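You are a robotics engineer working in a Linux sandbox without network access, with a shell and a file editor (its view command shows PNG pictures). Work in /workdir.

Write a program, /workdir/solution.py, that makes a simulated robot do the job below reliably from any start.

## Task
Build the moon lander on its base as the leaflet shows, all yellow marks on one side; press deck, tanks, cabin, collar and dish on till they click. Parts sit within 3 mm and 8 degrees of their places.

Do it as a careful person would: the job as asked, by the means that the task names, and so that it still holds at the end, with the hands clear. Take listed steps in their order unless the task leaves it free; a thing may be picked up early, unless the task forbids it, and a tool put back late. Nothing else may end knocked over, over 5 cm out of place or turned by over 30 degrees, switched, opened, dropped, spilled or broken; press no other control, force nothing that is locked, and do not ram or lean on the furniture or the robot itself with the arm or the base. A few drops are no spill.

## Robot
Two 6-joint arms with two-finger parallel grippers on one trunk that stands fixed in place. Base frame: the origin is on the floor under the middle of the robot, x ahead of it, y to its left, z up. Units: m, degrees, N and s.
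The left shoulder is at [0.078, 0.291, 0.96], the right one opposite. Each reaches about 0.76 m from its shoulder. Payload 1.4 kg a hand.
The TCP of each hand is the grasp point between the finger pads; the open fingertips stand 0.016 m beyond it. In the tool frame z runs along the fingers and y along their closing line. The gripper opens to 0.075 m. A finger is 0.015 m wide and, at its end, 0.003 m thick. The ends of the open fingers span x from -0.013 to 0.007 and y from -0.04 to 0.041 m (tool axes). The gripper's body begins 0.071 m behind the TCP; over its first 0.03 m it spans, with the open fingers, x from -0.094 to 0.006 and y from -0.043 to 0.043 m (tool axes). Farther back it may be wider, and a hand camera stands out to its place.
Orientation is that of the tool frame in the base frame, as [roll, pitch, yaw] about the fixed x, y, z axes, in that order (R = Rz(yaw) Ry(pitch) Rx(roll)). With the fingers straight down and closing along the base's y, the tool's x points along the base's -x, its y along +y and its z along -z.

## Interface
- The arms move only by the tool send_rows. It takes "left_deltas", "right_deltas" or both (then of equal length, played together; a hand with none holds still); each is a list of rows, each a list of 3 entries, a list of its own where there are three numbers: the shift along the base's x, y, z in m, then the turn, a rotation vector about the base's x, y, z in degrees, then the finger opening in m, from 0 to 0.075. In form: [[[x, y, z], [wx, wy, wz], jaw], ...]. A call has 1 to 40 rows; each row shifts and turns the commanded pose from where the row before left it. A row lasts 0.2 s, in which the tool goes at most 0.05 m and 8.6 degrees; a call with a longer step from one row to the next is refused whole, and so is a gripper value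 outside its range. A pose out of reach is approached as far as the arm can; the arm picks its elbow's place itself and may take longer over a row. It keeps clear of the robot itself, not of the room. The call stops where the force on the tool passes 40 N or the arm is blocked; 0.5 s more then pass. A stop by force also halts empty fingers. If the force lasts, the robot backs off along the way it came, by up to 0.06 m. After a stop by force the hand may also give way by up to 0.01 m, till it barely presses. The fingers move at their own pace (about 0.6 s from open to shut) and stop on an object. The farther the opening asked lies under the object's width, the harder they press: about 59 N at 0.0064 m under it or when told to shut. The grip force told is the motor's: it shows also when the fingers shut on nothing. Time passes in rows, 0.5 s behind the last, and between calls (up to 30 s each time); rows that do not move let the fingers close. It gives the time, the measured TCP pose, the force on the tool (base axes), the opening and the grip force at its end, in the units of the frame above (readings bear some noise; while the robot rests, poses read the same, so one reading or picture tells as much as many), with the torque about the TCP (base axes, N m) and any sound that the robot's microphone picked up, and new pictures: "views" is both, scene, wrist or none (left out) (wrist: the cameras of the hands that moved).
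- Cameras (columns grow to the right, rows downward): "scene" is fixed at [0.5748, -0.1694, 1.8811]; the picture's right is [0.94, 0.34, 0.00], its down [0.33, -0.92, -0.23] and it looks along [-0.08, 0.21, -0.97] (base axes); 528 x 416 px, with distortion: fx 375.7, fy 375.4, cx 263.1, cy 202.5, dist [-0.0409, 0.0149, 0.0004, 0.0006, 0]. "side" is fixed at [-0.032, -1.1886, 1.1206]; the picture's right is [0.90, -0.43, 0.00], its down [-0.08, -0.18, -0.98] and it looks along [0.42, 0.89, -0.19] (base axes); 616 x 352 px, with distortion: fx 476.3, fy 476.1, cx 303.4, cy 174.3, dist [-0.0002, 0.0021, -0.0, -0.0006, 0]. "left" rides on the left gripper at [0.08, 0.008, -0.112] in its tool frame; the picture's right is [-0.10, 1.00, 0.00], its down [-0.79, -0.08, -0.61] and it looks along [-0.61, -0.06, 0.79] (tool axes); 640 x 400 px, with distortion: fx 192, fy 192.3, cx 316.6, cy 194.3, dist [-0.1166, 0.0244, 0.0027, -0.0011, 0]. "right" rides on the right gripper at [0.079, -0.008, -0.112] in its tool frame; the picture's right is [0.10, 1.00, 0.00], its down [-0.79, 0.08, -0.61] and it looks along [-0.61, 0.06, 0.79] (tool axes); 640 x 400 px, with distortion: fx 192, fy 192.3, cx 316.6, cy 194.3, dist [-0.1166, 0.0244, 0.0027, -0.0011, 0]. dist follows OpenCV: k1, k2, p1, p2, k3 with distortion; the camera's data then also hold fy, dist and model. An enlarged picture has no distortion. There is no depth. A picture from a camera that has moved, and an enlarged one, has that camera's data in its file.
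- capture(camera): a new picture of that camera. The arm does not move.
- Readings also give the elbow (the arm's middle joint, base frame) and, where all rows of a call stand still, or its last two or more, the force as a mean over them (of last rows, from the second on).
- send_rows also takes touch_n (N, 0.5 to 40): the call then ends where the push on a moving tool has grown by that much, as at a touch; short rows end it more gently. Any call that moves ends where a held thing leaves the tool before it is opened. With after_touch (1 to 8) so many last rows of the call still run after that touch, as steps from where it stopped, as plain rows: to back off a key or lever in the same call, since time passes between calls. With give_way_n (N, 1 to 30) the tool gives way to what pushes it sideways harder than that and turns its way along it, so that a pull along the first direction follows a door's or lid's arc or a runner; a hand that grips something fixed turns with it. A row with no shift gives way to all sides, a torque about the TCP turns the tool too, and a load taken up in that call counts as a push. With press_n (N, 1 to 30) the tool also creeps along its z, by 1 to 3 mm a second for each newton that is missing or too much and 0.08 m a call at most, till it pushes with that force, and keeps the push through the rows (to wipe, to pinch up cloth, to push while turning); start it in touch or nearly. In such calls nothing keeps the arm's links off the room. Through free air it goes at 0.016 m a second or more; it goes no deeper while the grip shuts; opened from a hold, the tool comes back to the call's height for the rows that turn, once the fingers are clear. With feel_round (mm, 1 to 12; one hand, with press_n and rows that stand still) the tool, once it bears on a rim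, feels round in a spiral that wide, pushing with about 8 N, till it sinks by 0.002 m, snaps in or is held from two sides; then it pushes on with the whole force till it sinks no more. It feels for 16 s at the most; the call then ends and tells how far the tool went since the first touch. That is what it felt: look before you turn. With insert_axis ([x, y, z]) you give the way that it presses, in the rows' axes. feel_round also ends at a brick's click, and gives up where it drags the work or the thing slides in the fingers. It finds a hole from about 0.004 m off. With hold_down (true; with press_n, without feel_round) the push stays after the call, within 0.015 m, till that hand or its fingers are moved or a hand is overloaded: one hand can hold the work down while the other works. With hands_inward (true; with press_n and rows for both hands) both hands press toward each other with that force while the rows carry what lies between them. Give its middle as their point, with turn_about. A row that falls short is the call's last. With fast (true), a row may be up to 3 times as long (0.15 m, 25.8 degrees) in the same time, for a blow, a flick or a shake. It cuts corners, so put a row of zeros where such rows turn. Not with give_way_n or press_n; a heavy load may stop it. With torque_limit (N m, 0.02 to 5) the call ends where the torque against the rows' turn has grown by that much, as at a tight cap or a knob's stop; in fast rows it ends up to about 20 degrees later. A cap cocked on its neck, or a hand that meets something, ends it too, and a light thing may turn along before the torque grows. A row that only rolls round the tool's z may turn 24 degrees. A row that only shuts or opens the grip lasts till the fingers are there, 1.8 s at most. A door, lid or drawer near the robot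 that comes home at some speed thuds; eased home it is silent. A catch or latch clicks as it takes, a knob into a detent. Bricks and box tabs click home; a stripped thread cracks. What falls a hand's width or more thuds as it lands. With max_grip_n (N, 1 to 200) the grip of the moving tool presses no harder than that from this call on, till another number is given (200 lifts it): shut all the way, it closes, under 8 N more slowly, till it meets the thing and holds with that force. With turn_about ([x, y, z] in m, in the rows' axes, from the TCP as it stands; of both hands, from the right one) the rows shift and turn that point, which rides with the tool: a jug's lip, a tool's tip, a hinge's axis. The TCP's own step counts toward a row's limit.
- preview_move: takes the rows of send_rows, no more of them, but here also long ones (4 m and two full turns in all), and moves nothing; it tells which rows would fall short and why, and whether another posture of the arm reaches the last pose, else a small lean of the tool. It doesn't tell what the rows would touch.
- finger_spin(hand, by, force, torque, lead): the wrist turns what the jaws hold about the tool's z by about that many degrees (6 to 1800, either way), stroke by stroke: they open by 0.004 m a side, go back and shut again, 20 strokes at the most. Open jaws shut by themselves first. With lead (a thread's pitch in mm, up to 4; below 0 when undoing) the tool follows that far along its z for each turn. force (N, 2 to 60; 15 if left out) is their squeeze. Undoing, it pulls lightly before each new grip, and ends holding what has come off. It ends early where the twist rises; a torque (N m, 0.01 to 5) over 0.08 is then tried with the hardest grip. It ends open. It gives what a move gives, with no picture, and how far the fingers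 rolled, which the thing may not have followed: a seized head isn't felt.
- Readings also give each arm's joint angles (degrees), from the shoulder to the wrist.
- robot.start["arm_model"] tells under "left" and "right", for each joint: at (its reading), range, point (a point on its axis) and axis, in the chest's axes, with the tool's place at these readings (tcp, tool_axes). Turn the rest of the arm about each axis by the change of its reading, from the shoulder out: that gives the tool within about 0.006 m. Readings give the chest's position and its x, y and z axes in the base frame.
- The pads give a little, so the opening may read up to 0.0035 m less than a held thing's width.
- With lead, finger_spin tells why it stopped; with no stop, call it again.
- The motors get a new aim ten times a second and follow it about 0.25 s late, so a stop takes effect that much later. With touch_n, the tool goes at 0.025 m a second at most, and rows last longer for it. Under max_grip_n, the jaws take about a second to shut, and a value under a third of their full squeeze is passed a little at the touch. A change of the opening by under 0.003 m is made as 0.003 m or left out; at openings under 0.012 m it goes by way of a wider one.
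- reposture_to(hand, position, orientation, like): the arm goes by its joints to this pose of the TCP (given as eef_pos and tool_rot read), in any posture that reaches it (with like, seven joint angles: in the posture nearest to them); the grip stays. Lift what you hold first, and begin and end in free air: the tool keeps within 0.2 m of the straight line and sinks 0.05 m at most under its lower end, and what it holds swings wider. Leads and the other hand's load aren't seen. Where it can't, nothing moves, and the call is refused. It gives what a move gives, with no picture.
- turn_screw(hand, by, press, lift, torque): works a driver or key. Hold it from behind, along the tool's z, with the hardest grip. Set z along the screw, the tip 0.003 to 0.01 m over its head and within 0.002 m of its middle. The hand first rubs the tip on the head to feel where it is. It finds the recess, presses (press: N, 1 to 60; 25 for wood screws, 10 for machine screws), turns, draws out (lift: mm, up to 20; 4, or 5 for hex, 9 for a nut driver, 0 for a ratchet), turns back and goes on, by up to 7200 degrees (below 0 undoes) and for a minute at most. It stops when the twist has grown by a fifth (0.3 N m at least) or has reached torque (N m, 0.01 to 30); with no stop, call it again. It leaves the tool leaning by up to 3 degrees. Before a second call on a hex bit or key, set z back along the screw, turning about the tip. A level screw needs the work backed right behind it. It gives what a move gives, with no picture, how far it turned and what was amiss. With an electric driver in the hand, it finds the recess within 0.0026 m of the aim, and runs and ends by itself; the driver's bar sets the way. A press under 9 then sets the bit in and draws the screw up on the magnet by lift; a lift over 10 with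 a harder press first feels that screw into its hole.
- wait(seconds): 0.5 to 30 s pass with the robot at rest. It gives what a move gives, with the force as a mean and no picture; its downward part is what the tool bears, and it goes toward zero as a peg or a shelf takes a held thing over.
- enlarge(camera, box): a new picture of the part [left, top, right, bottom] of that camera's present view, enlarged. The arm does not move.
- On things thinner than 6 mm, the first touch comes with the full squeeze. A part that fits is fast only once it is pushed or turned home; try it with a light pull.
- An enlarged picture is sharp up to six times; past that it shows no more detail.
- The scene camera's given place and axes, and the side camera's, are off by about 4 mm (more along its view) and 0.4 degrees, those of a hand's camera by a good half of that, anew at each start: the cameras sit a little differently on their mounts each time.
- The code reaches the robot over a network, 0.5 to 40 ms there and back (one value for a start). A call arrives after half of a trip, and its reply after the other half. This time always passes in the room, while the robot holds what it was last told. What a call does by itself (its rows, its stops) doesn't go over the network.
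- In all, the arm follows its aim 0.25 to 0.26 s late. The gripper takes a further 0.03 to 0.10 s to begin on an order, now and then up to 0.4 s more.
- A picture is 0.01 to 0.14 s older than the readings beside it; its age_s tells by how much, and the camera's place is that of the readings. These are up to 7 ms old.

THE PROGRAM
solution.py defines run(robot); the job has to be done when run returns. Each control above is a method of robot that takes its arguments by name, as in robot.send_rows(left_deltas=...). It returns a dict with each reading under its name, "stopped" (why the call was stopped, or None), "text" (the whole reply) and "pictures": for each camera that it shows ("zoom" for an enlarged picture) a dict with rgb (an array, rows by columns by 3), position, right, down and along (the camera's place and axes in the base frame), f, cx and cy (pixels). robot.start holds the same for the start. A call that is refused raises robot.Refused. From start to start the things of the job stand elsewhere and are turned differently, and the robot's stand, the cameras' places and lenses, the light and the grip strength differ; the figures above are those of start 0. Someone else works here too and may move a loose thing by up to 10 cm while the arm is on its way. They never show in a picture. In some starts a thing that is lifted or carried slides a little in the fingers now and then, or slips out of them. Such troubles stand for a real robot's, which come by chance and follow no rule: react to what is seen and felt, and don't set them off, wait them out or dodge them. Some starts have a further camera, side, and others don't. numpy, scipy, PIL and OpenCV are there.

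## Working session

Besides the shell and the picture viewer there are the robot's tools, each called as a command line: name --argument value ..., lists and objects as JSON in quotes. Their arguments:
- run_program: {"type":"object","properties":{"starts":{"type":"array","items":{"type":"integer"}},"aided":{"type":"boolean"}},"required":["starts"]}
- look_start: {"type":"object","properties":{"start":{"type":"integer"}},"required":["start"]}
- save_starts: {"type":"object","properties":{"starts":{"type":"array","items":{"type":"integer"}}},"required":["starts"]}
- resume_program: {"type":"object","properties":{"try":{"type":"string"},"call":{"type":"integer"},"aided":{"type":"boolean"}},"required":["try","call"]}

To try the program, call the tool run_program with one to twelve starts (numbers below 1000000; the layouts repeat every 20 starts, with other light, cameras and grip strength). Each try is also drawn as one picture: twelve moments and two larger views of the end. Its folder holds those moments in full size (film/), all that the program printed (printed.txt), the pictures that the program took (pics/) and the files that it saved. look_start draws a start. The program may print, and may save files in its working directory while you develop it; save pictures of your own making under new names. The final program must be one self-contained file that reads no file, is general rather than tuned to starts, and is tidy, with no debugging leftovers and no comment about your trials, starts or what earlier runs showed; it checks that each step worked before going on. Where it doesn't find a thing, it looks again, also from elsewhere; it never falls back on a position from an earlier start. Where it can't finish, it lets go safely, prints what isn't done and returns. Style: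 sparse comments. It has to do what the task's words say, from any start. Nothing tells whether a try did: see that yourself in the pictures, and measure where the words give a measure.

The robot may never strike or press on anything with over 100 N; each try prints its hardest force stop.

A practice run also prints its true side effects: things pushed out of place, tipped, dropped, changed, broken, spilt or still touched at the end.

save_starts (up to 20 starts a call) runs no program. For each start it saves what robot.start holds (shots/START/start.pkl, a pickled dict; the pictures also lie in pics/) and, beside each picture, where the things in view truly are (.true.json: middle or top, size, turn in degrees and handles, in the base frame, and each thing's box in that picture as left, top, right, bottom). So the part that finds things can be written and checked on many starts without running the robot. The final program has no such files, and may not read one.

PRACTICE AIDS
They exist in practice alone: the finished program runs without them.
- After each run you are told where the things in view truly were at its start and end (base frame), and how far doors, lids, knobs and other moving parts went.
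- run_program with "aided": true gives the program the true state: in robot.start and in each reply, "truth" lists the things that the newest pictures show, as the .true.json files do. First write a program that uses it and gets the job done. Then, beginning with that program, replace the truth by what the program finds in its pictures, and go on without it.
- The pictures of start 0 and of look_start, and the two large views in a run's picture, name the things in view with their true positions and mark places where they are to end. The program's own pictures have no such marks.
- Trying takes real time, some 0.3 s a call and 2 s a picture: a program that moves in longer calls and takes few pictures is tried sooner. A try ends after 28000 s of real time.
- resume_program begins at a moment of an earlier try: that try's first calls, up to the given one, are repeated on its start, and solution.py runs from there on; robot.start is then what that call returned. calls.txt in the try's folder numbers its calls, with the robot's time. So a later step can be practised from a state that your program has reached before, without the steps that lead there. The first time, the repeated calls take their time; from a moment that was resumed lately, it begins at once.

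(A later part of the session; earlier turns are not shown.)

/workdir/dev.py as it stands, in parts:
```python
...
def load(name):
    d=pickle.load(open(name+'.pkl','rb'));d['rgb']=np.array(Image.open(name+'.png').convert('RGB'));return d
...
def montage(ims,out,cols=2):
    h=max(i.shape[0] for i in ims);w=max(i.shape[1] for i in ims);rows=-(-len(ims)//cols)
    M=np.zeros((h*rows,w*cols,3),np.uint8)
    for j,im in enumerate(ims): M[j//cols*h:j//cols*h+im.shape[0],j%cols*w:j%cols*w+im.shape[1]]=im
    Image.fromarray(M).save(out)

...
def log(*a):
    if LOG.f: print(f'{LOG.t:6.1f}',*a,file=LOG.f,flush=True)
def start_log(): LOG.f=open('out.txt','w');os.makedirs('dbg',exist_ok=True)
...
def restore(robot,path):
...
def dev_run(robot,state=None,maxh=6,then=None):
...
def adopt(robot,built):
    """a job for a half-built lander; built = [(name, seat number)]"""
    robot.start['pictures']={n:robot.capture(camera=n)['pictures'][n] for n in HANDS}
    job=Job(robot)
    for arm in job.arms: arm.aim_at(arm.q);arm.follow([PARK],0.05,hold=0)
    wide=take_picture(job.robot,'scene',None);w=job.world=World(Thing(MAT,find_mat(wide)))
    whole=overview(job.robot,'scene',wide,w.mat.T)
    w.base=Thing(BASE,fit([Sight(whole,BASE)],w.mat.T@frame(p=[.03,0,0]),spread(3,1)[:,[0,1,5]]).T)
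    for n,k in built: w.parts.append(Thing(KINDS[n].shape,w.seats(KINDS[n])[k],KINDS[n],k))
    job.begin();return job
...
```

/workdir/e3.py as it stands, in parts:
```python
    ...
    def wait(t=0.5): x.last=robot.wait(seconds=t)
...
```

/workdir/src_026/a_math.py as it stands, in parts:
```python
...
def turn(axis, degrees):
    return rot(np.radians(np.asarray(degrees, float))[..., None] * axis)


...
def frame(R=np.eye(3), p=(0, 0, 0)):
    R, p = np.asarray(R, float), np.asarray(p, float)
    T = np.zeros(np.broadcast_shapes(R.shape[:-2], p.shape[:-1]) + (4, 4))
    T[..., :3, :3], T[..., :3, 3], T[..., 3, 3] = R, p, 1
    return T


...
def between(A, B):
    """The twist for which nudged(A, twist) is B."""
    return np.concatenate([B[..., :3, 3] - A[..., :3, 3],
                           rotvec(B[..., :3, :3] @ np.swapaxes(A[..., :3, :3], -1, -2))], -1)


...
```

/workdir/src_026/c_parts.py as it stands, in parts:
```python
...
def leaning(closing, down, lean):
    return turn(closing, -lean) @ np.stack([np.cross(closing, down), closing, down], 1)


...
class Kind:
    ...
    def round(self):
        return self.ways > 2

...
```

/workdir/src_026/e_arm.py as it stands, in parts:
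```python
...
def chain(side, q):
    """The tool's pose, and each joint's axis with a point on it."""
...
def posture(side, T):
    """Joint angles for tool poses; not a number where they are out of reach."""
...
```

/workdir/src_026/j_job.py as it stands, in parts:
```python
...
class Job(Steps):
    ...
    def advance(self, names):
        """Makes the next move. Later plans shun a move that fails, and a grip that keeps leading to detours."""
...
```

resume_program --try "027_start118" --call 172

```text
start 118: the program ran to its end; ended at 189 s after 19 calls; force stops 0; side effects: none; picture: runs/028_start118/film.png
truly, at the start (base frame, m): engine bell middle [0.416, 0.086, 0.766], turned 70.0 degrees; landing leg middle [0.665, -0.248, 0.783], turned -180.0 degrees; landing leg middle [0.665, -0.296, 0.783], turned -180.0 degrees; landing leg middle [0.569, -0.415, 0.758], turned -49.0 degrees; landing leg middle [0.665, -0.392, 0.783], turned -180.0 degrees; solar wing middle [0.421, -0.087, 0.756], turned -102.0 degrees; solar wing middle [0.484, -0.202, 0.756], turned 8.0 degrees; moon rover middle [0.568, -0.256, 0.758], turned -120.0 degrees; descent deck middle [0.635, 0.145, 0.774], turned -90.0 degrees; orange lander tank middle [0.538, 0.323, 0.763], turned -139.0 degrees; orange lander tank middle [0.727, 0.217, 0.763], turned 161.0 degrees; white lander tank middle [0.66, 0.439, 0.754], turned -171.0 degrees; white lander tank middle [0.414, 0.164, 0.763], turned 91.0 degrees; crew cabin middle [0.592, 0.258, 0.772], turned -176.0 degrees; docking collar middle [0.449, -0.401, 0.759], turned -79.0 degrees; dish antenna middle [0.508, -0.349, 0.761], turned -128.0 degrees
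truly, at the end (base frame, m): engine bell middle [0.6, -0.051, 0.79], turned 78.0 degrees; landing leg middle [0.665, -0.248, 0.783], turned -180.0 degrees; landing leg middle [0.665, -0.296, 0.783], turned -180.0 degrees; landing leg middle [0.569, -0.415, 0.758], turned -49.0 degrees; landing leg middle [0.665, -0.392, 0.783], turned -180.0 degrees; solar wing middle [0.421, -0.087, 0.756], turned -102.0 degrees; solar wing middle [0.484, -0.202, 0.756], turned 8.0 degrees; moon rover middle [0.531, -0.05, 0.778], turned -95.0 degrees; descent deck middle [0.635, 0.145, 0.774], turned -90.0 degrees; orange lander tank middle [0.538, 0.323, 0.763], turned -139.0 degrees; orange lander tank middle [0.727, 0.217, 0.763], turned 161.0 degrees; white lander tank middle [0.66, 0.439, 0.754], turned -171.0 degrees; white lander tank middle [0.414, 0.164, 0.763], turned 91.0 degrees; crew cabin middle [0.592, 0.258, 0.772], turned -176.0 degrees; docking collar middle [0.449, -0.401, 0.759], turned -79.0 degrees; dish antenna middle [0.508, -0.349, 0.761], turned -129.0 degrees
time_s: 184.2
left_eef_pos: [0.5364, 0.148, 0.8822]
left_tool_rot: [174.2, 57.2, 131.5]
left_contact_force: [1.6, 0.3, -0.3]
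left_mean force: [1.48, -0.42, 0.0]
left_torque: [-0.02, 0.01, -0.01]
left_grip_width: 0.0581
left_finger_force: 0.1
left_joint angles: [11.3, 24.8, 0.0, 114.6, -12.8, 64.9, -21.2]
left_elbow: [0.1881, 0.2741, 1.2001]
right_eef_pos: [0.5208, -0.0457, 0.7929]
right_tool_rot: [179.4, 15.1, -179.7]
right_contact_force: [-0.1, -0.3, 1.2]
right_mean force: [-0.01, -0.18, 0.07]
right_torque: [-0.04, 0.04, 0.01]
right_grip_width: 0.0413
right_finger_force: 0.0
right_joint angles: [28.8, 64.4, 0.0, 47.9, 54.1, 96.6, 27.6]
right_elbow: [0.2862, -0.1761, 1.074]
right joints allow a turn about the tool's z of: [90.0, -150.0]
chest position: [-0.0001, -0.0, 0.9599]
chest axes: [[1.0, 0.0, 0.0], [0.0, 1.0, 0.0], [0.0, 0.0, 1.0]]
[0.5193, -0.046, 0.7914] [3.6, 1.7, 0.7] 0.0413
[0.5173, -0.0473, 0.7886] [-0.3, 0.5, 0.7] 0.0413
[0.5174, -0.0474, 0.7889] [0.8, 0.6, -0.9] 0.0413
[0.5156, -0.0478, 0.7898] [-1.4, -1.1, -1.5] 0.0413
[0.5157, -0.0481, 0.793] [-0.9, -0.9, -1.7] 0.0413
```

View /workdir/v/a.png

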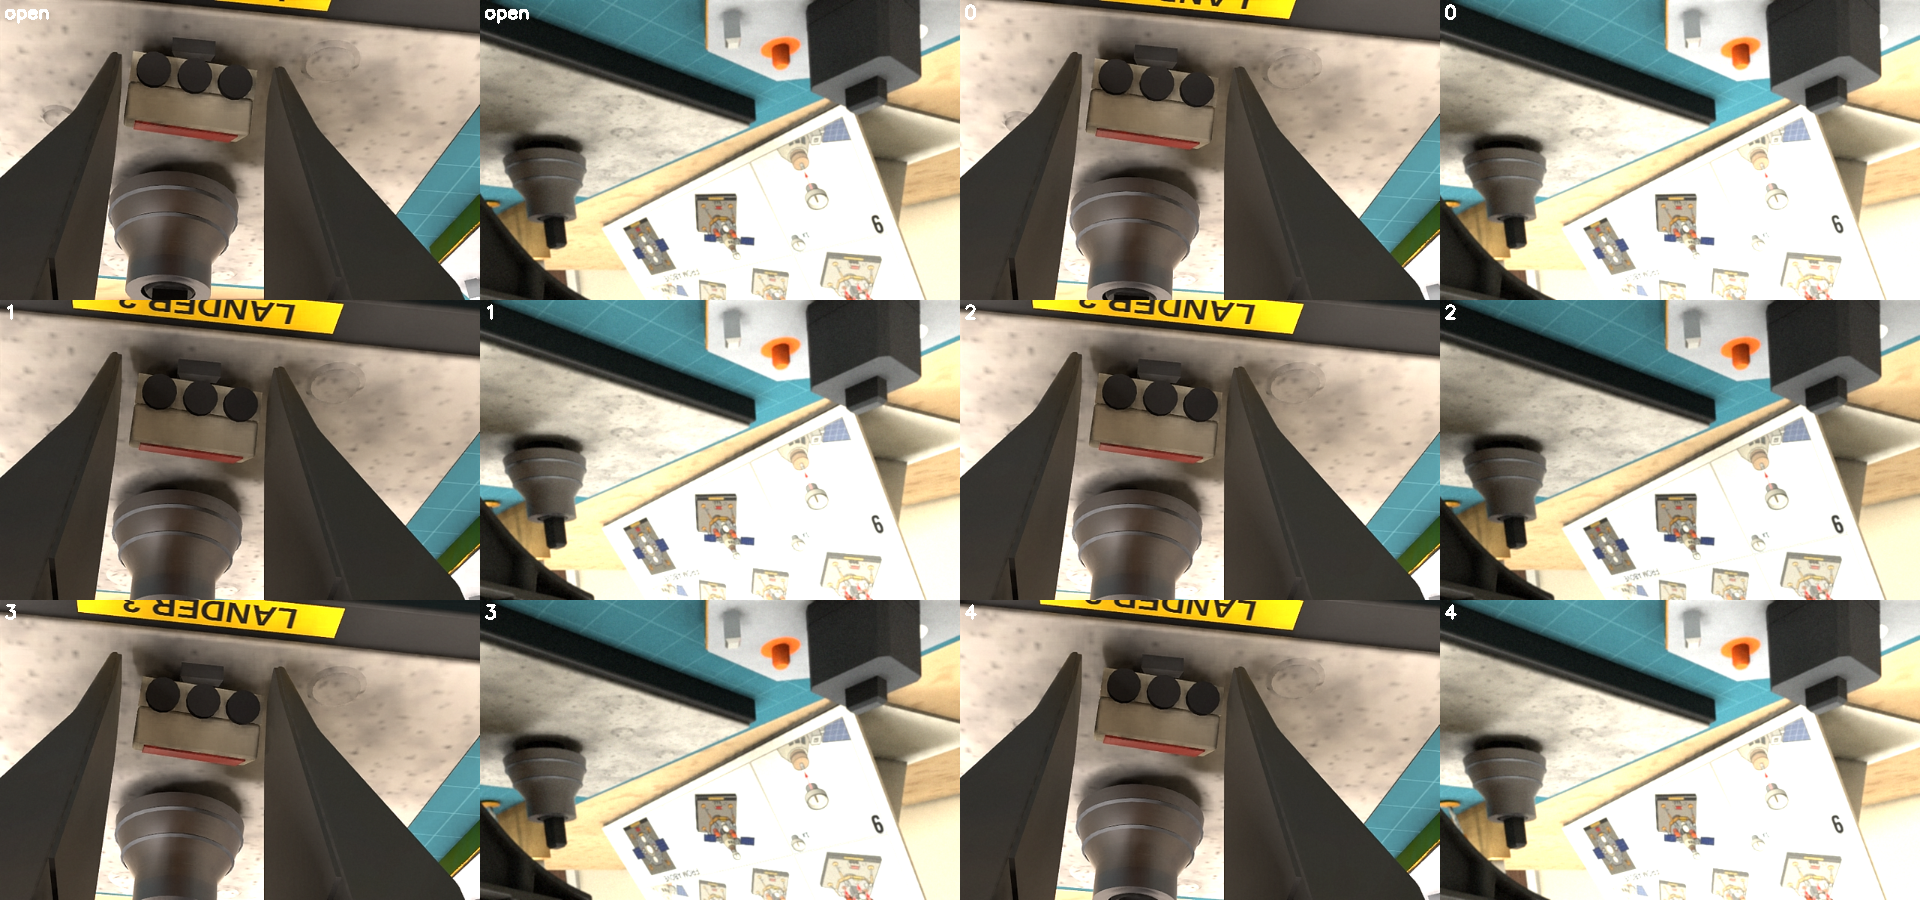

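```bash
cd /workdir && cat > solution.py <<'E'
import sys;sys.path.insert(0,'/workdir')
import dev,os
from dev import *
def run(robot):
    ims=[]
    def shot(tag):
        im=robot.enlarge(camera='right',box=[250,150,410,250])['pictures']['zoom']['rgb']
        im=cv2.resize(np.clip(im*1.5,0,255).astype(np.uint8),(480,300));cv2.putText(im,tag,(4,18),0,.6,(255,255,255),2);ims.append(im)
    print([l for l in robot.start['text'].split('\n') if l.startswith('right')])
    shot('rest')
    for k in range(3):
        r=robot.send_rows(right_deltas=[[[0,0,0],[0,0,0],0.0 if k==0 else 0.041]]*2);print(r['right_eef_pos'],r['right_joint angles'],r['right_contact_force'],r['right_grip_width']);shot(str(k))
    montage(ims,'/workdir/v/a.png',4)
E
tail -n +1 runs/027_start118/moves.txt | awk '$1>150 && $1<174' | cut -c1-260
```

```text
152.3 1 8 3 5.597 55.619 62.346 47.862 98.944 34.218 1.0 1.0 -1.0 1.0 -1.0 -1.0 29.066 62.652 48.299 56.313 95.565 26.583 28.606 61.075 49.557 55.089 96.293 27.178 29.111 61.002 49.318 55.336 96.077 27.168
158.4 -1 18 3 -54.488 -25.253 115.007 74.749 89.643 -0.567 1.0 1.0 0.0 -1.0 -1.0 -1.0 11.603 25.695 115.104 -13.664 63.924 -21.898 11.315 24.469 115.135 -12.715 64.737 -21.306 11.279 24.815 114.621 -12.887 64.825 -21.227
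162.2 1 3 3 29.048 60.982 49.418 55.294 96.084 27.183 -1.0 1.0 1.0 -1.0 1.0 1.0 28.077 64.153 50.509 52.046 97.413 28.264 28.339 62.551 50.084 53.054 96.503 27.518 28.281 63.15 49.683 52.78 96.662 27.514
164.4 1 1 3 28.302 63.152 49.657 52.824 96.74 27.605 1.0 0.0 1.0 0.0 0.0 0.0 28.816 62.894 50.581 52.937 96.869 27.682 28.659 63.152 50.016 52.824 96.74 27.605 28.472 63.047 49.908 52.658 96.66 27.505
166.7 1 1 3 28.449 63.161 49.729 52.804 96.731 27.593 1.0 0.0 1.0 0.0 0.0 0.0 29.003 62.903 50.698 52.916 96.86 27.67 28.734 63.161 50.095 52.804 96.731 27.593 28.595 63.004 50.397 52.575 96.705 27.575
168.9 1 1 3 28.562 63.263 49.884 52.939 96.72 27.587 1.0 0.0 0.0 0.0 0.0 0.0 29.228 63.005 49.546 53.052 96.849 27.664 28.875 63.263 49.884 52.939 96.72 27.587 28.624 63.051 50.282 52.646 96.712 27.603
171.2 1 1 3 28.592 63.244 49.892 52.921 96.697 27.572 1.0 0.0 0.0 0.0 0.0 0.0 29.339 62.986 49.554 53.033 96.826 27.649 28.906 63.244 49.892 52.921 96.697 27.572 28.868 63.069 50.203 52.701 96.698 27.548
173.9 1 3 3 28.864 63.115 50.134 52.786 96.713 27.608 0.0 1.0 0.0 0.0 0.0 0.0 28.978 65.488 49.796 52.898 96.842 27.684 28.864 64.095 50.134 52.786 96.713 27.608 28.863 63.367 50.329 52.637 96.735 27.588
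```

resume_program --try "027_start118" --call 171

```text
start 118: the program ran to its end; ended at 186 s after 7 calls; force stops 0; side effects: none; picture: runs/029_start118/film.png
truly, at the start (base frame, m): engine bell middle [0.416, 0.086, 0.766], turned 70.0 degrees; landing leg middle [0.665, -0.248, 0.783], turned -180.0 degrees; landing leg middle [0.665, -0.296, 0.783], turned -180.0 degrees; landing leg middle [0.569, -0.415, 0.758], turned -49.0 degrees; landing leg middle [0.665, -0.392, 0.783], turned -180.0 degrees; solar wing middle [0.421, -0.087, 0.756], turned -102.0 degrees; solar wing middle [0.484, -0.202, 0.756], turned 8.0 degrees; moon rover middle [0.568, -0.256, 0.758], turned -120.0 degrees; descent deck middle [0.635, 0.145, 0.774], turned -90.0 degrees; orange lander tank middle [0.538, 0.323, 0.763], turned -139.0 degrees; orange lander tank middle [0.727, 0.217, 0.763], turned 161.0 degrees; white lander tank middle [0.66, 0.439, 0.754], turned -171.0 degrees; white lander tank middle [0.414, 0.164, 0.763], turned 91.0 degrees; crew cabin middle [0.592, 0.258, 0.772], turned -176.0 degrees; docking collar middle [0.449, -0.401, 0.759], turned -79.0 degrees; dish antenna middle [0.508, -0.349, 0.761], turned -128.0 degrees
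truly, at the end (base frame, m): engine bell middle [0.6, -0.051, 0.79], turned 78.0 degrees; landing leg middle [0.665, -0.248, 0.783], turned -180.0 degrees; landing leg middle [0.665, -0.296, 0.783], turned -180.0 degrees; landing leg middle [0.569, -0.415, 0.758], turned -49.0 degrees; landing leg middle [0.665, -0.392, 0.783], turned -180.0 degrees; solar wing middle [0.421, -0.087, 0.756], turned -102.0 degrees; solar wing middle [0.484, -0.202, 0.756], turned 8.0 degrees; moon rover middle [0.531, -0.05, 0.778], turned -90.0 degrees; descent deck middle [0.635, 0.145, 0.774], turned -90.0 degrees; orange lander tank middle [0.538, 0.323, 0.763], turned -139.0 degrees; orange lander tank middle [0.727, 0.217, 0.763], turned 161.0 degrees; white lander tank middle [0.66, 0.439, 0.754], turned -171.0 degrees; white lander tank middle [0.414, 0.164, 0.763], turned 91.0 degrees; crew cabin middle [0.592, 0.258, 0.772], turned -176.0 degrees; docking collar middle [0.449, -0.401, 0.759], turned -79.0 degrees; dish antenna middle [0.508, -0.349, 0.761], turned -129.0 degrees
['right_eef_pos: [0.5205, -0.0453, 0.7923]', 'right_tool_rot: [179.5, 15.0, -179.6]', 'right_contact_force: [-4.9, -3.2, -0.2]', 'right_torque: [0.01, -0.02, 0.05]', 'right_grip_width: 0.0333', 'right_finger_force: 56.1', 'right_joint angles: [28.8, 64.4, 0.0, 48.0, 54.1, 96.6, 27.6]', 'right_elbow: [0.2859, -0.176, 1.0738]', "right joints allow a turn about the tool's z of: [90.0, -150.0]"]
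[0.5209, -0.0454, 0.7928] [28.8, 64.4, 0.0, 47.9, 54.1, 96.6, 27.6] [0.7, 0.7, 0.6] 0.0333
[0.5208, -0.0451, 0.7928] [28.8, 64.4, 0.0, 47.9, 54.1, 96.6, 27.6] [1.4, 1.6, -0.5] 0.0413
[0.5208, -0.0451, 0.7928] [28.8, 64.4, 0.0, 47.9, 54.1, 96.6, 27.6] [1.5, 1.4, 0.9] 0.0413
```

View /workdir/v/a.png

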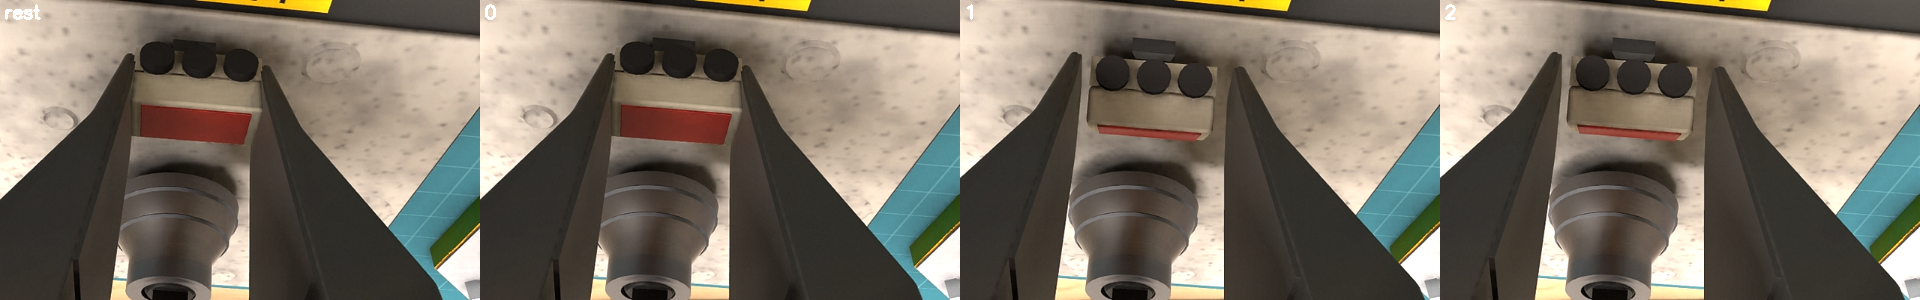

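```bash
cd /workdir && cat > b2.py <<'E'
from dev import *
import json
job=restore(None,'/workdir/runs/027_start118/dbg/state118.pkl');arm=job.arms[1]
print(arm.drag)
for f in sorted(glob.glob('runs/027_start118/pics/*.json')):
    d=json.load(open(f));n=int(f.split('/')[-1][:3])
    if 150<n<200 and 'right' in f:
        T=frame(np.array([d['right'],d['down'],d['along']]).T,d['position'])
        print(n,d.get('time_s'),d.get('age_s'),posture(1,T@inv(arm.given_mount)).round(2),(T@inv(arm.given_mount))[:3,3])
E
python b2.py; cat runs/027_start118/pics/000_right.json | head -c 600; ls runs/027_start118/pics | grep png | sed -n 100,135p | tr '\n' ' '
```

```text
[[-0.2621 -1.9089 -1.2573 -1.0086 -0.7282 -0.5955]
 [ 0.46    1.5772  0.4245  1.2234  0.9105  0.7454]]
155 None 0.048 [28.45 63.16 49.73 52.81 96.73 27.59] [ 0.5225 -0.0485  0.7957]
160 None 0.04 [28.56 63.26 49.89 52.94 96.72 27.59] [ 0.5206 -0.0484  0.794 ]
166 None 0.043 [28.59 63.25 49.89 52.92 96.7  27.57] [ 0.5205 -0.048   0.7941]
171 None 0.032 [28.86 63.11 50.14 52.78 96.71 27.61] [ 0.5191 -0.046   0.7942]
176 None 0.046 [28.87 63.51 50.16 52.8  96.73 27.63] [ 0.5179 -0.0467  0.7905]
183 None 0.031 [28.84 64.29 50.05 52.51 96.72 27.63] [ 0.5175 -0.0471  0.7843]
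189 None 0.028 [28.84 64.54 49.55 52.77 96.7  27.62] [ 0.5181 -0.0467  0.7844]
196 None 0.038 [28.82 62.95 42.99 60.42 96.61 27.6 ] [ 0.5205 -0.0453  0.8268]
{"position": [0.2622, -0.2074, 1.0803], "right": [-0.1015, 0.9947, 0.0132], "down": [0.7849, 0.0719, 0.6154], "along": [0.6112, 0.0728, -0.7881], "f": 192.0, "cx": 316.6, "cy": 194.3, "fy": 192.3, "dist": [-0.1166, 0.0244, 0.0027, -0.0011, 0], "model": "radial", "age_s": 0.031}173_left.png 175_zoom.png 176_right.png 177_zoom.png 178_left.png 182_zoom.png 183_right.png 184_zoom.png 185_left.png 188_zoom.png 189_right.png 190_zoom.png 191_left.png 195_zoom.png 196_right.png 198_zoom.png 199_left.png 204_zoom.png 205_right.png 206_zoom.png 207_left.png 212_zoom.png 213_zoom.png 216_zoom.png 220_zoom.png 223_zoom.png 226_zoom.png 230_zoom.png 233_zoom.png 
```

```bash
cd /workdir && cat > solution.py <<'E'
import sys;sys.path.insert(0,'/workdir')
import dev,os
from dev import *
def run(robot):
    old=Arm.send
    def send(self,aims,jaw=None):
        a,q=self.aim,self.q
        old(self,aims,jaw)
        if self.side==1: log('SEND from',a.round(2),'q',q.round(2),'to',self.aim.round(2),'q',self.q.round(2),'n',len(aims))
    Arm.send=send
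    dev_run(robot,('027_start118',118),1,then=lambda job:job.advance(('rover',)))
E
```

```text
(no output)
```

resume_program --try "027_start118" --call 118

```text
start 118: the program ran to its end; ended at 196 s after 60 calls; force stops 0; side effects: none; picture: runs/030_start118/film.png
truly, at the start (base frame, m): engine bell middle [0.416, 0.086, 0.766], turned 70.0 degrees; landing leg middle [0.665, -0.248, 0.783], turned -180.0 degrees; landing leg middle [0.665, -0.296, 0.783], turned -180.0 degrees; landing leg middle [0.569, -0.415, 0.758], turned -49.0 degrees; landing leg middle [0.665, -0.392, 0.783], turned -180.0 degrees; solar wing middle [0.421, -0.087, 0.756], turned -102.0 degrees; solar wing middle [0.484, -0.202, 0.756], turned 8.0 degrees; moon rover middle [0.568, -0.256, 0.758], turned -120.0 degrees; descent deck middle [0.635, 0.145, 0.774], turned -90.0 degrees; orange lander tank middle [0.538, 0.323, 0.763], turned -139.0 degrees; orange lander tank middle [0.727, 0.217, 0.763], turned 161.0 degrees; white lander tank middle [0.66, 0.439, 0.754], turned -171.0 degrees; white lander tank middle [0.414, 0.164, 0.763], turned 91.0 degrees; crew cabin middle [0.592, 0.258, 0.772], turned -176.0 degrees; docking collar middle [0.449, -0.401, 0.759], turned -79.0 degrees; dish antenna middle [0.508, -0.349, 0.761], turned -128.0 degrees
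truly, at the end (base frame, m): engine bell middle [0.6, -0.051, 0.79], turned 78.0 degrees; landing leg middle [0.665, -0.248, 0.783], turned -180.0 degrees; landing leg middle [0.665, -0.296, 0.783], turned -180.0 degrees; landing leg middle [0.569, -0.415, 0.758], turned -49.0 degrees; landing leg middle [0.665, -0.392, 0.783], turned -180.0 degrees; solar wing middle [0.421, -0.087, 0.756], turned -102.0 degrees; solar wing middle [0.484, -0.202, 0.756], turned 8.0 degrees; moon rover middle [0.523, -0.05, 0.774], turned -90.0 degrees; descent deck middle [0.635, 0.145, 0.774], turned -90.0 degrees; orange lander tank middle [0.538, 0.323, 0.763], turned -139.0 degrees; orange lander tank middle [0.727, 0.217, 0.763], turned 161.0 degrees; white lander tank middle [0.66, 0.439, 0.754], turned -171.0 degrees; white lander tank middle [0.414, 0.164, 0.763], turned 91.0 degrees; crew cabin middle [0.592, 0.258, 0.772], turned -176.0 degrees; docking collar middle [0.449, -0.401, 0.759], turned -79.0 degrees; dish antenna middle [0.508, -0.349, 0.761], turned -129.0 degrees
['deck', 'leg', 'leg', 'leg', 'leg', 'white tank', 'white tank', 'orange tank', 'orange tank', 'cabin', 'wing', 'wing', 'collar', 'dish']
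```

```bash
cd /workdir && grep -E "SEND|STUDY|CHECK|pushed" runs/030*/out.txt | sed -E 's/ +/ /g' | cut -c1-230 | sed -n 1,40p
```

```text
 152.3 SEND from [ 5.74 55.42 62.11 47.73 99.08 34.27] q [ 5.6 55.62 62.35 47.86 98.94 34.22] to [28.7 60.91 49.14 55.2 96.38 27.25] q [29.16 61.26 49.28 55.59 96.12 27.08] n 12
 159.0 STUDY [-4.68 -4.83 28.18] [-0.7 -0. 1.1] F [ 0.6 0.5 -0.8] grip [ 0.1 -4.6 18.7]
 161.9 SEND from [28.7 60.91 49.14 55.2 96.38 27.25] q [29.06 61.19 49.41 55.51 96.14 27.1 ] to [28.35 62.12 50.08 52.78 96.76 27.66] q [28.34 62.81 50.1 52.57 96.64 27.56] n 7
 161.9 STUDY [ 0.44 3.62 11.47] [ 0.2 -0.1 -0.3] F [3.3 2.2 0.3] grip [ 0. -4.6 18.6]
 164.2 SEND from [28.35 62.12 50.08 52.78 96.76 27.66] q [28.36 62.89 49.98 52.67 96.69 27.68] to [28.63 62.61 49.92 52.72 96.82 27.77] q [28.5 62.84 50.26 52.62 96.65 27.64] n 5
 164.2 STUDY [ 0.82 2.78 10.7 ] [ 0.2 -0. -0.1] F [ 0.3 0.2 -0.6] grip [ 0.1 -4.5 18.6]
 166.4 SEND from [28.63 62.61 49.92 52.72 96.82 27.77] q [28.49 62.92 50.15 52.67 96.67 27.67] to [28.72 62.63 49.84 52.72 96.79 27.76] q [28.58 62.95 50.06 52.7 96.64 27.62] n 5
 166.4 STUDY [ 0.83 2.78 10.68] [ 0.3 -0. -0.1] F [-0.6 -0.5 0. ] grip [ 0. -4.5 18.6]
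 168.6 SEND from [28.72 62.63 49.84 52.72 96.79 27.76] q [28.57 62.9 50.2 52.65 96.68 27.68] to [28.84 62.61 49.88 52.7 96.8 27.77] q [28.63 62.96 50.06 52.7 96.63 27.57] n 5
 168.6 STUDY [ 0.84 2.81 10.66] [ 0.3 -0.1 -0.2] F [-0.2 0.4 -0.9] grip [ 0. -4.5 18.6]
 170.9 SEND from [28.84 62.61 49.88 52.7 96.8 27.77] q [28.62 62.98 50.02 52.75 96.67 27.67] to [28.93 62.69 49.71 52.8 96.79 27.77] q [28.76 63. 50. 52.72 96.64 27.6 ] n 5
 170.9 STUDY [ 0.14 2.42 10.69] [ 0.3 -0. -0. ] F [ 1.5 -0.5 -0.5] grip [ 0.1 -4.5 18.6]
 173.1 SEND from [28.93 62.69 49.71 52.8 96.79 27.77] q [28.73 62.9 50.13 52.71 96.67 27.68] to [29.01 62.61 49.82 52.76 96.79 27.78] q [28.88 62.87 50.19 52.65 96.64 27.62] n 5
 173.1 STUDY [-0.89 1.86 10.69] [ 0.3 -0. 0.1] F [0.2 0.2 0.8] grip [ 0. -4.5 18.6]
 175.9 SEND from [29.01 62.61 49.82 52.76 96.79 27.78] q [28.84 62.89 50.16 52.68 96.67 27.66] to [28.95 63.8 49.85 52.74 96.79 27.75] q [28.74 63.87 50.31 52.43 96.59 27.6 ] n 8
 175.9 STUDY [ 0.34 -0.67 1.65] [-0.5 -0.5 0.1] F [-1.1 -1.1 -0.6] grip [ 0.1 -4.4 18.5]
 178.5 SEND from [28.95 63.8 49.85 52.74 96.79 27.75] q [28.72 63.93 50.2 52.47 96.66 27.62] to [28.87 67.21 50.3 53.18 96.78 27.68] q [28.76 64.2 50.34 52.29 96.59 27.65] n 7
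 178.5 pushed 4 F [-4.7 -2.7 5.4]
 179.4 SEND from [28.87 67.21 50.3 53.18 96.78 27.68] q [28.76 64.2 50.34 52.29 96.59 27.65] to [28.87 66.11 49.7 52.69 96.75 27.71] q [28.87 64.5 49.64 52.65 96.73 27.65] n 1
 179.4 STUDY [ 0.03 -0.05 0.33] [-0.7 -0.6 -0. ] F [-4.3 -2.3 1.9] grip [ 0.1 -4.4 18.5]
 181.0 SEND from [28.87 66.11 49.7 52.69 96.75 27.71] q [28.81 64.49 49.61 52.72 96.68 27.66] to [28.93 64.25 49.3 52.78 96.8 27.75] q [28.79 64.39 49.6 52.66 96.69 27.65] n 2
 182.1 SEND from [28.93 64.25 49.3 52.78 96.8 27.75] q [28.79 64.39 49.6 52.66 96.69 27.65] to [28.93 64.25 49.3 52.78 96.8 27.75] q [28.73 64.34 49.68 52.58 96.59 27.59] n 2
 183.9 SEND from [28.93 64.25 49.3 52.78 96.8 27.75] q [28.73 64.34 49.68 52.58 96.59 27.59] to [28.85 62.39 44.67 59.04 96.71 27.68] q [28.66 62.77 44.91 58.83 96.64 27.61] n 6
 183.9 CHECK rover 0.7 657 [0.2 0.8] [ 0.3 -0.7 -0.2]
 196.2 SEND from [28.85 62.39 44.67 59.04 96.71 27.68] q [28.63 62.76 45.03 58.87 96.64 27.62] to [-54.93 -25.27 114.7 75.08 90.09 0.09] q [-54.55 -25.36 114.05 75.11 90.21 0.72] n 33
```

```bash
cd /workdir && cat > solution.py <<'E'
import sys;sys.path.insert(0,'/workdir')
import dev,os
from dev import *
def run(robot):
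    def show(r): print(r['right_eef_pos'],r['right_joint angles'],r['right_contact_force'])
    def go(*qs):
        T=chain(1,np.array(qs))[0]
        show(robot.send_rows(right_deltas=[[s[:3].tolist(),np.degrees(s[3:]).tolist(),0] for s in between(T[:-1],T[1:])]))
    A=np.array([28.93,66.35,49.6,52.85,96.8,27.7]);B=np.array([28.95,64.28,49.21,52.88,96.85,27.70])
    show(robot.wait(seconds=0.5)) if 0 else None
    go(A,B,B)
    for k in range(3):
        go(B,A,A,A,A);go(A,B,B)
    for k in range(2):
        go(B,A,A,A,A);go(*np.linspace(A,B,5))
E
```

```text
(no output)
```

resume_program --try "027_start118" --call 170

```text
start 118: the program ran to its end; ended at 195 s after 11 calls; force stops 0; side effects: lander rover is still touched; picture: runs/031_start118/film.png
truly, at the start (base frame, m): engine bell middle [0.416, 0.086, 0.766], turned 70.0 degrees; landing leg middle [0.665, -0.248, 0.783], turned -180.0 degrees; landing leg middle [0.665, -0.296, 0.783], turned -180.0 degrees; landing leg middle [0.569, -0.415, 0.758], turned -49.0 degrees; landing leg middle [0.665, -0.392, 0.783], turned -180.0 degrees; solar wing middle [0.421, -0.087, 0.756], turned -102.0 degrees; solar wing middle [0.484, -0.202, 0.756], turned 8.0 degrees; moon rover middle [0.568, -0.256, 0.758], turned -120.0 degrees; descent deck middle [0.635, 0.145, 0.774], turned -90.0 degrees; orange lander tank middle [0.538, 0.323, 0.763], turned -139.0 degrees; orange lander tank middle [0.727, 0.217, 0.763], turned 161.0 degrees; white lander tank middle [0.66, 0.439, 0.754], turned -171.0 degrees; white lander tank middle [0.414, 0.164, 0.763], turned 91.0 degrees; crew cabin middle [0.592, 0.258, 0.772], turned -176.0 degrees; docking collar middle [0.449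, -0.401, 0.759], turned -79.0 degrees; dish antenna middle [0.508, -0.349, 0.761], turned -128.0 degrees
truly, at the end (base frame, m): engine bell middle [0.6, -0.051, 0.79], turned 78.0 degrees; landing leg middle [0.665, -0.248, 0.783], turned -180.0 degrees; landing leg middle [0.665, -0.296, 0.783], turned -180.0 degrees; landing leg middle [0.569, -0.415, 0.758], turned -49.0 degrees; landing leg middle [0.665, -0.392, 0.783], turned -180.0 degrees; solar wing middle [0.421, -0.087, 0.756], turned -102.0 degrees; solar wing middle [0.484, -0.202, 0.756], turned 8.0 degrees; moon rover middle [0.524, -0.05, 0.775], turned -90.0 degrees; descent deck middle [0.635, 0.145, 0.774], turned -90.0 degrees; orange lander tank middle [0.538, 0.323, 0.763], turned -139.0 degrees; orange lander tank middle [0.727, 0.217, 0.763], turned 161.0 degrees; white lander tank middle [0.66, 0.439, 0.754], turned -171.0 degrees; white lander tank middle [0.414, 0.164, 0.763], turned 91.0 degrees; crew cabin middle [0.592, 0.258, 0.772], turned -176.0 degrees; docking collar middle [0.449, -0.401, 0.759], turned -79.0 degrees; dish antenna middle [0.508, -0.349, 0.761], turned -129.0 degrees
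[0.5198, -0.0456, 0.7916] [28.8, 64.4, 0.0, 48.1, 54.1, 96.6, 27.6] [-2.3, -0.9, 0.7]
[0.5178, -0.047, 0.7846] [28.8, 65.1, 0.0, 48.3, 53.9, 96.6, 27.6] [-3.6, -1.4, 1.1]
[0.5183, -0.0467, 0.7858] [28.8, 65.0, 0.0, 48.2, 53.9, 96.6, 27.6] [-3.0, -2.2, 1.0]
[0.5181, -0.0465, 0.7848] [28.8, 65.1, 0.0, 48.3, 53.8, 96.6, 27.6] [3.4, 2.0, 7.6]
[0.5184, -0.0463, 0.7861] [28.9, 65.0, 0.0, 48.3, 53.8, 96.6, 27.6] [2.9, 1.9, 2.7]
[0.5181, -0.0463, 0.7848] [28.9, 65.1, 0.0, 48.3, 53.7, 96.6, 27.6] [2.9, 1.2, 6.8]
[0.5185, -0.0463, 0.7859] [28.9, 65.0, 0.0, 48.3, 53.8, 96.6, 27.6] [1.4, -0.3, 2.8]
[0.5181, -0.0462, 0.7847] [28.9, 65.1, 0.0, 48.4, 53.7, 96.6, 27.6] [-0.9, -1.4, 2.7]
[0.5183, -0.046, 0.7856] [28.9, 65.0, 0.0, 48.3, 53.7, 96.6, 27.6] [1.2, 1.6, 0.6]
[0.5181, -0.0461, 0.7846] [28.9, 65.1, 0.0, 48.4, 53.7, 96.6, 27.6] [-1.9, -1.6, 4.9]
[0.5187, -0.046, 0.7855] [28.9, 65.0, 0.0, 48.3, 53.7, 96.6, 27.6] [4.9, 2.1, 2.0]
```

```bash
cd /workdir && cat > solution.py <<'E'
import sys;sys.path.insert(0,'/workdir')
import dev,os
from dev import *
def run(robot):
    def show(r): print(r['right_eef_pos'],r['right_joint angles'],r['right_contact_force'],[l for l in r['text'].split('\n') if 'reach' in l])
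    def go(*qs):
        T=chain(1,np.array(qs))[0]
        show(robot.send_rows(right_deltas=[[s[:3].tolist(),np.degrees(s[3:]).tolist(),0] for s in between(T[:-1],T[1:])]))
    A=np.array([28.93,66.35,49.6,52.85,96.8,27.7]);B=np.array([28.95,64.28,49.21,52.88,96.85,27.70])
    go(A,A,A)
    P=np.linspace(A,B,5)
    for a,b in zip(P,P[1:]): go(a,b)
    go(B,B,B)
    up=B+[0,-3,0,0,0,0]
    go(*np.linspace(B,up,5),up,up)
    for d in (3,-3,3): go(*np.linspace(up,up+[0,0,d,0,0,0],4),up+[0,0,d,0,0,0],*np.linspace(up+[0,0,d,0,0,0],up,4),up) if d<0 else None
    go(up,up)
E
```

```text
(no output)
```

resume_program --try "027_start118" --call 170

```text
start 118: the program ran to its end; ended at 191 s after 9 calls; force stops 0; side effects: lander rover is still touched; picture: runs/032_start118/film.png
truly, at the start (base frame, m): engine bell middle [0.416, 0.086, 0.766], turned 70.0 degrees; landing leg middle [0.665, -0.248, 0.783], turned -180.0 degrees; landing leg middle [0.665, -0.296, 0.783], turned -180.0 degrees; landing leg middle [0.569, -0.415, 0.758], turned -49.0 degrees; landing leg middle [0.665, -0.392, 0.783], turned -180.0 degrees; solar wing middle [0.421, -0.087, 0.756], turned -102.0 degrees; solar wing middle [0.484, -0.202, 0.756], turned 8.0 degrees; moon rover middle [0.568, -0.256, 0.758], turned -120.0 degrees; descent deck middle [0.635, 0.145, 0.774], turned -90.0 degrees; orange lander tank middle [0.538, 0.323, 0.763], turned -139.0 degrees; orange lander tank middle [0.727, 0.217, 0.763], turned 161.0 degrees; white lander tank middle [0.66, 0.439, 0.754], turned -171.0 degrees; white lander tank middle [0.414, 0.164, 0.763], turned 91.0 degrees; crew cabin middle [0.592, 0.258, 0.772], turned -176.0 degrees; docking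 collar middle [0.449, -0.401, 0.759], turned -79.0 degrees; dish antenna middle [0.508, -0.349, 0.761], turned -128.0 degrees
truly, at the end (base frame, m): engine bell middle [0.6, -0.051, 0.79], turned 78.0 degrees; landing leg middle [0.665, -0.248, 0.783], turned -180.0 degrees; landing leg middle [0.665, -0.296, 0.783], turned -180.0 degrees; landing leg middle [0.569, -0.415, 0.758], turned -49.0 degrees; landing leg middle [0.665, -0.392, 0.783], turned -180.0 degrees; solar wing middle [0.421, -0.087, 0.756], turned -102.0 degrees; solar wing middle [0.484, -0.202, 0.756], turned 8.0 degrees; moon rover middle [0.526, -0.049, 0.785], turned -90.0 degrees; descent deck middle [0.635, 0.145, 0.774], turned -90.0 degrees; orange lander tank middle [0.538, 0.323, 0.763], turned -139.0 degrees; orange lander tank middle [0.727, 0.217, 0.763], turned 161.0 degrees; white lander tank middle [0.66, 0.439, 0.754], turned -171.0 degrees; white lander tank middle [0.414, 0.164, 0.763], turned 91.0 degrees; crew cabin middle [0.592, 0.258, 0.772], turned -176.0 degrees; docking collar middle [0.449, -0.401, 0.759], turned -79.0 degrees; dish antenna middle [0.508, -0.349, 0.761], turned -129.0 degrees
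[0.5182, -0.0464, 0.7847] [28.9, 64.5, 0.0, 49.6, 52.8, 96.7, 27.6] [-1.7, -2.1, 3.8] []
[0.5182, -0.0463, 0.7848] [28.9, 64.5, 0.0, 49.6, 52.8, 96.7, 27.6] [-4.8, -3.0, 1.9] []
[0.5185, -0.0467, 0.7851] [28.8, 64.5, 0.0, 49.5, 52.8, 96.7, 27.6] [-3.3, -1.6, 2.2] []
[0.5185, -0.0462, 0.7853] [28.8, 64.4, 0.0, 49.5, 52.8, 96.7, 27.6] [-1.8, -1.9, 0.3] []
[0.5188, -0.0467, 0.7856] [28.8, 64.4, 0.0, 49.5, 52.8, 96.7, 27.6] [-3.7, -1.6, -0.2] []
[0.5187, -0.0467, 0.7856] [28.8, 64.4, 0.0, 49.5, 52.8, 96.6, 27.6] [-3.0, -0.9, 0.7] []
[0.5193, -0.0458, 0.7929] [28.9, 63.6, 0.0, 49.4, 53.2, 96.7, 27.6] [2.7, 0.3, -2.0] []
[0.5212, -0.0452, 0.7973] [28.8, 63.1, 0.0, 49.3, 53.2, 96.7, 27.6] [3.3, 1.9, -1.4] []
[0.5212, -0.0451, 0.7972] [28.9, 63.1, 0.0, 49.3, 53.2, 96.7, 27.6] [2.3, 0.9, -1.4] []
```

```bash
cd /workdir && cat > solution.py <<'E'
import sys;sys.path.insert(0,'/workdir')
import dev,os
from dev import *
def run(robot):
    def show(r): print(r['right_eef_pos'],r['right_joint angles'],r['right_contact_force'],[l for l in r['text'].split('\n') if 'reach' in l])
    def go(*qs):
        T=chain(1,np.array(qs))[0]
        show(robot.send_rows(right_deltas=[[s[:3].tolist(),np.degrees(s[3:]).tolist(),0] for s in between(T[:-1],T[1:])]))
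    A=np.array([28.93,66.35,49.6,52.85,96.8,27.7]);B=np.array([28.95,64.28,49.21,52.88,96.85,27.70])
    for n in (5,4,3,2):
        go(*np.linspace(A,B,n),B)
        go(*np.linspace(B,A,6),A)
    go(A,B,B)
E
```

```text
(no output)
```

resume_program --try "027_start118" --call 170

```text
start 118: the program ran to its end; ended at 194 s after 9 calls; force stops 0; side effects: lander rover is still touched; picture: runs/033_start118/film.png
truly, at the start (base frame, m): engine bell middle [0.416, 0.086, 0.766], turned 70.0 degrees; landing leg middle [0.665, -0.248, 0.783], turned -180.0 degrees; landing leg middle [0.665, -0.296, 0.783], turned -180.0 degrees; landing leg middle [0.569, -0.415, 0.758], turned -49.0 degrees; landing leg middle [0.665, -0.392, 0.783], turned -180.0 degrees; solar wing middle [0.421, -0.087, 0.756], turned -102.0 degrees; solar wing middle [0.484, -0.202, 0.756], turned 8.0 degrees; moon rover middle [0.568, -0.256, 0.758], turned -120.0 degrees; descent deck middle [0.635, 0.145, 0.774], turned -90.0 degrees; orange lander tank middle [0.538, 0.323, 0.763], turned -139.0 degrees; orange lander tank middle [0.727, 0.217, 0.763], turned 161.0 degrees; white lander tank middle [0.66, 0.439, 0.754], turned -171.0 degrees; white lander tank middle [0.414, 0.164, 0.763], turned 91.0 degrees; crew cabin middle [0.592, 0.258, 0.772], turned -176.0 degrees; docking collar middle [0.449, -0.401, 0.759], turned -79.0 degrees; dish antenna middle [0.508, -0.349, 0.761], turned -128.0 degrees
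truly, at the end (base frame, m): engine bell middle [0.6, -0.051, 0.79], turned 78.0 degrees; landing leg middle [0.665, -0.248, 0.783], turned -180.0 degrees; landing leg middle [0.665, -0.296, 0.783], turned -180.0 degrees; landing leg middle [0.569, -0.415, 0.758], turned -49.0 degrees; landing leg middle [0.665, -0.392, 0.783], turned -180.0 degrees; solar wing middle [0.421, -0.087, 0.756], turned -102.0 degrees; solar wing middle [0.484, -0.202, 0.756], turned 8.0 degrees; moon rover middle [0.523, -0.05, 0.775], turned -90.0 degrees; descent deck middle [0.635, 0.145, 0.774], turned -90.0 degrees; orange lander tank middle [0.538, 0.323, 0.763], turned -139.0 degrees; orange lander tank middle [0.727, 0.217, 0.763], turned 161.0 degrees; white lander tank middle [0.66, 0.439, 0.754], turned -171.0 degrees; white lander tank middle [0.414, 0.164, 0.763], turned 91.0 degrees; crew cabin middle [0.592, 0.258, 0.772], turned -176.0 degrees; docking collar middle [0.449, -0.401, 0.759], turned -79.0 degrees; dish antenna middle [0.508, -0.349, 0.761], turned -129.0 degrees
[0.5186, -0.0462, 0.7872] [28.9, 64.5, 0.0, 48.9, 53.4, 96.7, 27.6] [-0.5, -0.3, 0.0] []
[0.518, -0.0472, 0.7846] [28.8, 64.6, 0.0, 49.3, 53.1, 96.7, 27.6] [-3.1, -1.5, 1.8] []
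[0.5183, -0.0469, 0.7856] [28.8, 64.5, 0.0, 49.3, 53.1, 96.7, 27.6] [-2.1, -1.2, -0.5] []
[0.5181, -0.047, 0.7844] [28.8, 64.6, 0.0, 49.3, 53.0, 96.7, 27.6] [-3.2, -1.6, 2.1] []
[0.5184, -0.0465, 0.7858] [28.9, 64.5, 0.0, 49.3, 53.1, 96.7, 27.6] [3.4, 1.7, 0.5] []
[0.5178, -0.0467, 0.7846] [28.9, 64.6, 0.0, 49.3, 53.0, 96.7, 27.6] [-1.5, -1.0, 1.6] []
[0.5183, -0.0465, 0.7856] [28.9, 64.5, 0.0, 49.3, 53.1, 96.7, 27.6] [-1.7, -1.7, 0.7] []
[0.5178, -0.0467, 0.7845] [28.9, 64.6, 0.0, 49.3, 53.0, 96.7, 27.6] [-2.0, -1.0, 1.8] []
[0.5186, -0.0472, 0.7856] [28.8, 64.5, 0.0, 49.3, 53.1, 96.7, 27.6] [0.6, 0.9, 0.8] []
```

```bash
cd /workdir && cat > solution.py <<'E'
import sys;sys.path.insert(0,'/workdir')
import dev,os
from dev import *
def run(robot):
    start_log()
    job=Job(robot);out=[]
    for arm in job.arms:
      T0=chain(arm.side,arm.q)[0]
      for lean,yaw in ((31,0),(15,0),(45,0),(30,-35),(30,35)):
        for y in (0.1,0.3,0.38,0.42,0.44,0.46,0.48,0.52):
          for z in (0.77,0.81,0.85):
            if arm.side<0 and (z!=0.81 or lean!=31): continue
            R=leaning(turn(EZ,yaw*arm.side)@EY,-EZ,lean)
            P=[T0,frame(R,[0.42,-y*arm.side,0.95]),frame(R,[0.42,-y*arm.side,z])]+[frame(R,[x,-y*arm.side,z]) for x in np.linspace(0.38,0.20,37)]
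            T=np.array(P);rows=[[s[:3].tolist(),np.degrees(s[3:]).tolist(),0.02] for s in between(T[:-1],T[1:])]
            r=robot.preview_move(**{arm.name+'_deltas':rows})
            out.append((arm.side,lean,yaw,y,z,T,r['text']))
    pickle.dump(out,open('prev.pkl','wb'));print(out[8][-1][:900])
E
```

```text
(no output)
```

run_program --starts '[115]'

```text
start 115: the program ran to its end; ended at 4 s after 128 calls; force stops 0; side effects: none; picture: runs/034_start115/film.png
truly, at the start (base frame, m): engine bell middle [0.279, 0.029, 0.766], turned -157.0 degrees; landing leg middle [0.386, -0.328, 0.758], turned 11.0 degrees; landing leg middle [0.508, -0.239, 0.758], turned 2.0 degrees; landing leg middle [0.393, -0.401, 0.758], turned -134.0 degrees; landing leg middle [0.521, -0.452, 0.756], turned 116.0 degrees; solar wing middle [0.39, -0.205, 0.756], turned 7.0 degrees; solar wing middle [0.271, -0.131, 0.756], turned 118.0 degrees; moon rover middle [0.438, -0.459, 0.755], turned -27.0 degrees; descent deck middle [0.485, 0.145, 0.774], turned -90.0 degrees; orange lander tank middle [0.354, 0.365, 0.753], turned 0.0 degrees; orange lander tank middle [0.337, 0.142, 0.763], turned -4.0 degrees; white lander tank middle [0.348, 0.29, 0.763], turned -135.0 degrees; white lander tank middle [0.272, 0.155, 0.763], turned 129.0 degrees; crew cabin middle [0.464, 0.297, 0.772], turned 27.0 degrees; docking collar middle [0.444, -0.396, 0.759], turned 161.0 degrees; dish antenna middle [0.329, -0.331, 0.761], turned -152.0 degrees
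truly, at the end (base frame, m): engine bell middle [0.279, 0.029, 0.766], turned -157.0 degrees; landing leg middle [0.386, -0.328, 0.758], turned 11.0 degrees; landing leg middle [0.508, -0.239, 0.758], turned 2.0 degrees; landing leg middle [0.393, -0.401, 0.758], turned -134.0 degrees; landing leg middle [0.521, -0.452, 0.756], turned 116.0 degrees; solar wing middle [0.39, -0.205, 0.756], turned 7.0 degrees; solar wing middle [0.271, -0.131, 0.756], turned 118.0 degrees; moon rover middle [0.438, -0.459, 0.755], turned -27.0 degrees; descent deck middle [0.485, 0.145, 0.774], turned -90.0 degrees; orange lander tank middle [0.354, 0.365, 0.753], turned 0.0 degrees; orange lander tank middle [0.337, 0.142, 0.763], turned -4.0 degrees; white lander tank middle [0.348, 0.29, 0.763], turned -135.0 degrees; white lander tank middle [0.272, 0.155, 0.763], turned 129.0 degrees; crew cabin middle [0.464, 0.297, 0.772], turned 27.0 degrees; docking collar middle [0.444, -0.396, 0.759], turned 161.0 degrees; dish antenna middle [0.329, -0.331, 0.761], turned -152.0 degrees
right hand would fall short: row 17, 18, 19, 20, 21, 22, 23, 24, 25, 26, 27, 28, 29, 30, 31, 32, 33, 34, 35, 36, 37, 38, 39 (row 17: the arm would meet the robot's body; short by 0.005 m and 0.0 degrees; no clear posture reaches the last pose from here; it does with the tool turned by [0.0, 30.0, 0.0] degrees about the base axes)
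```

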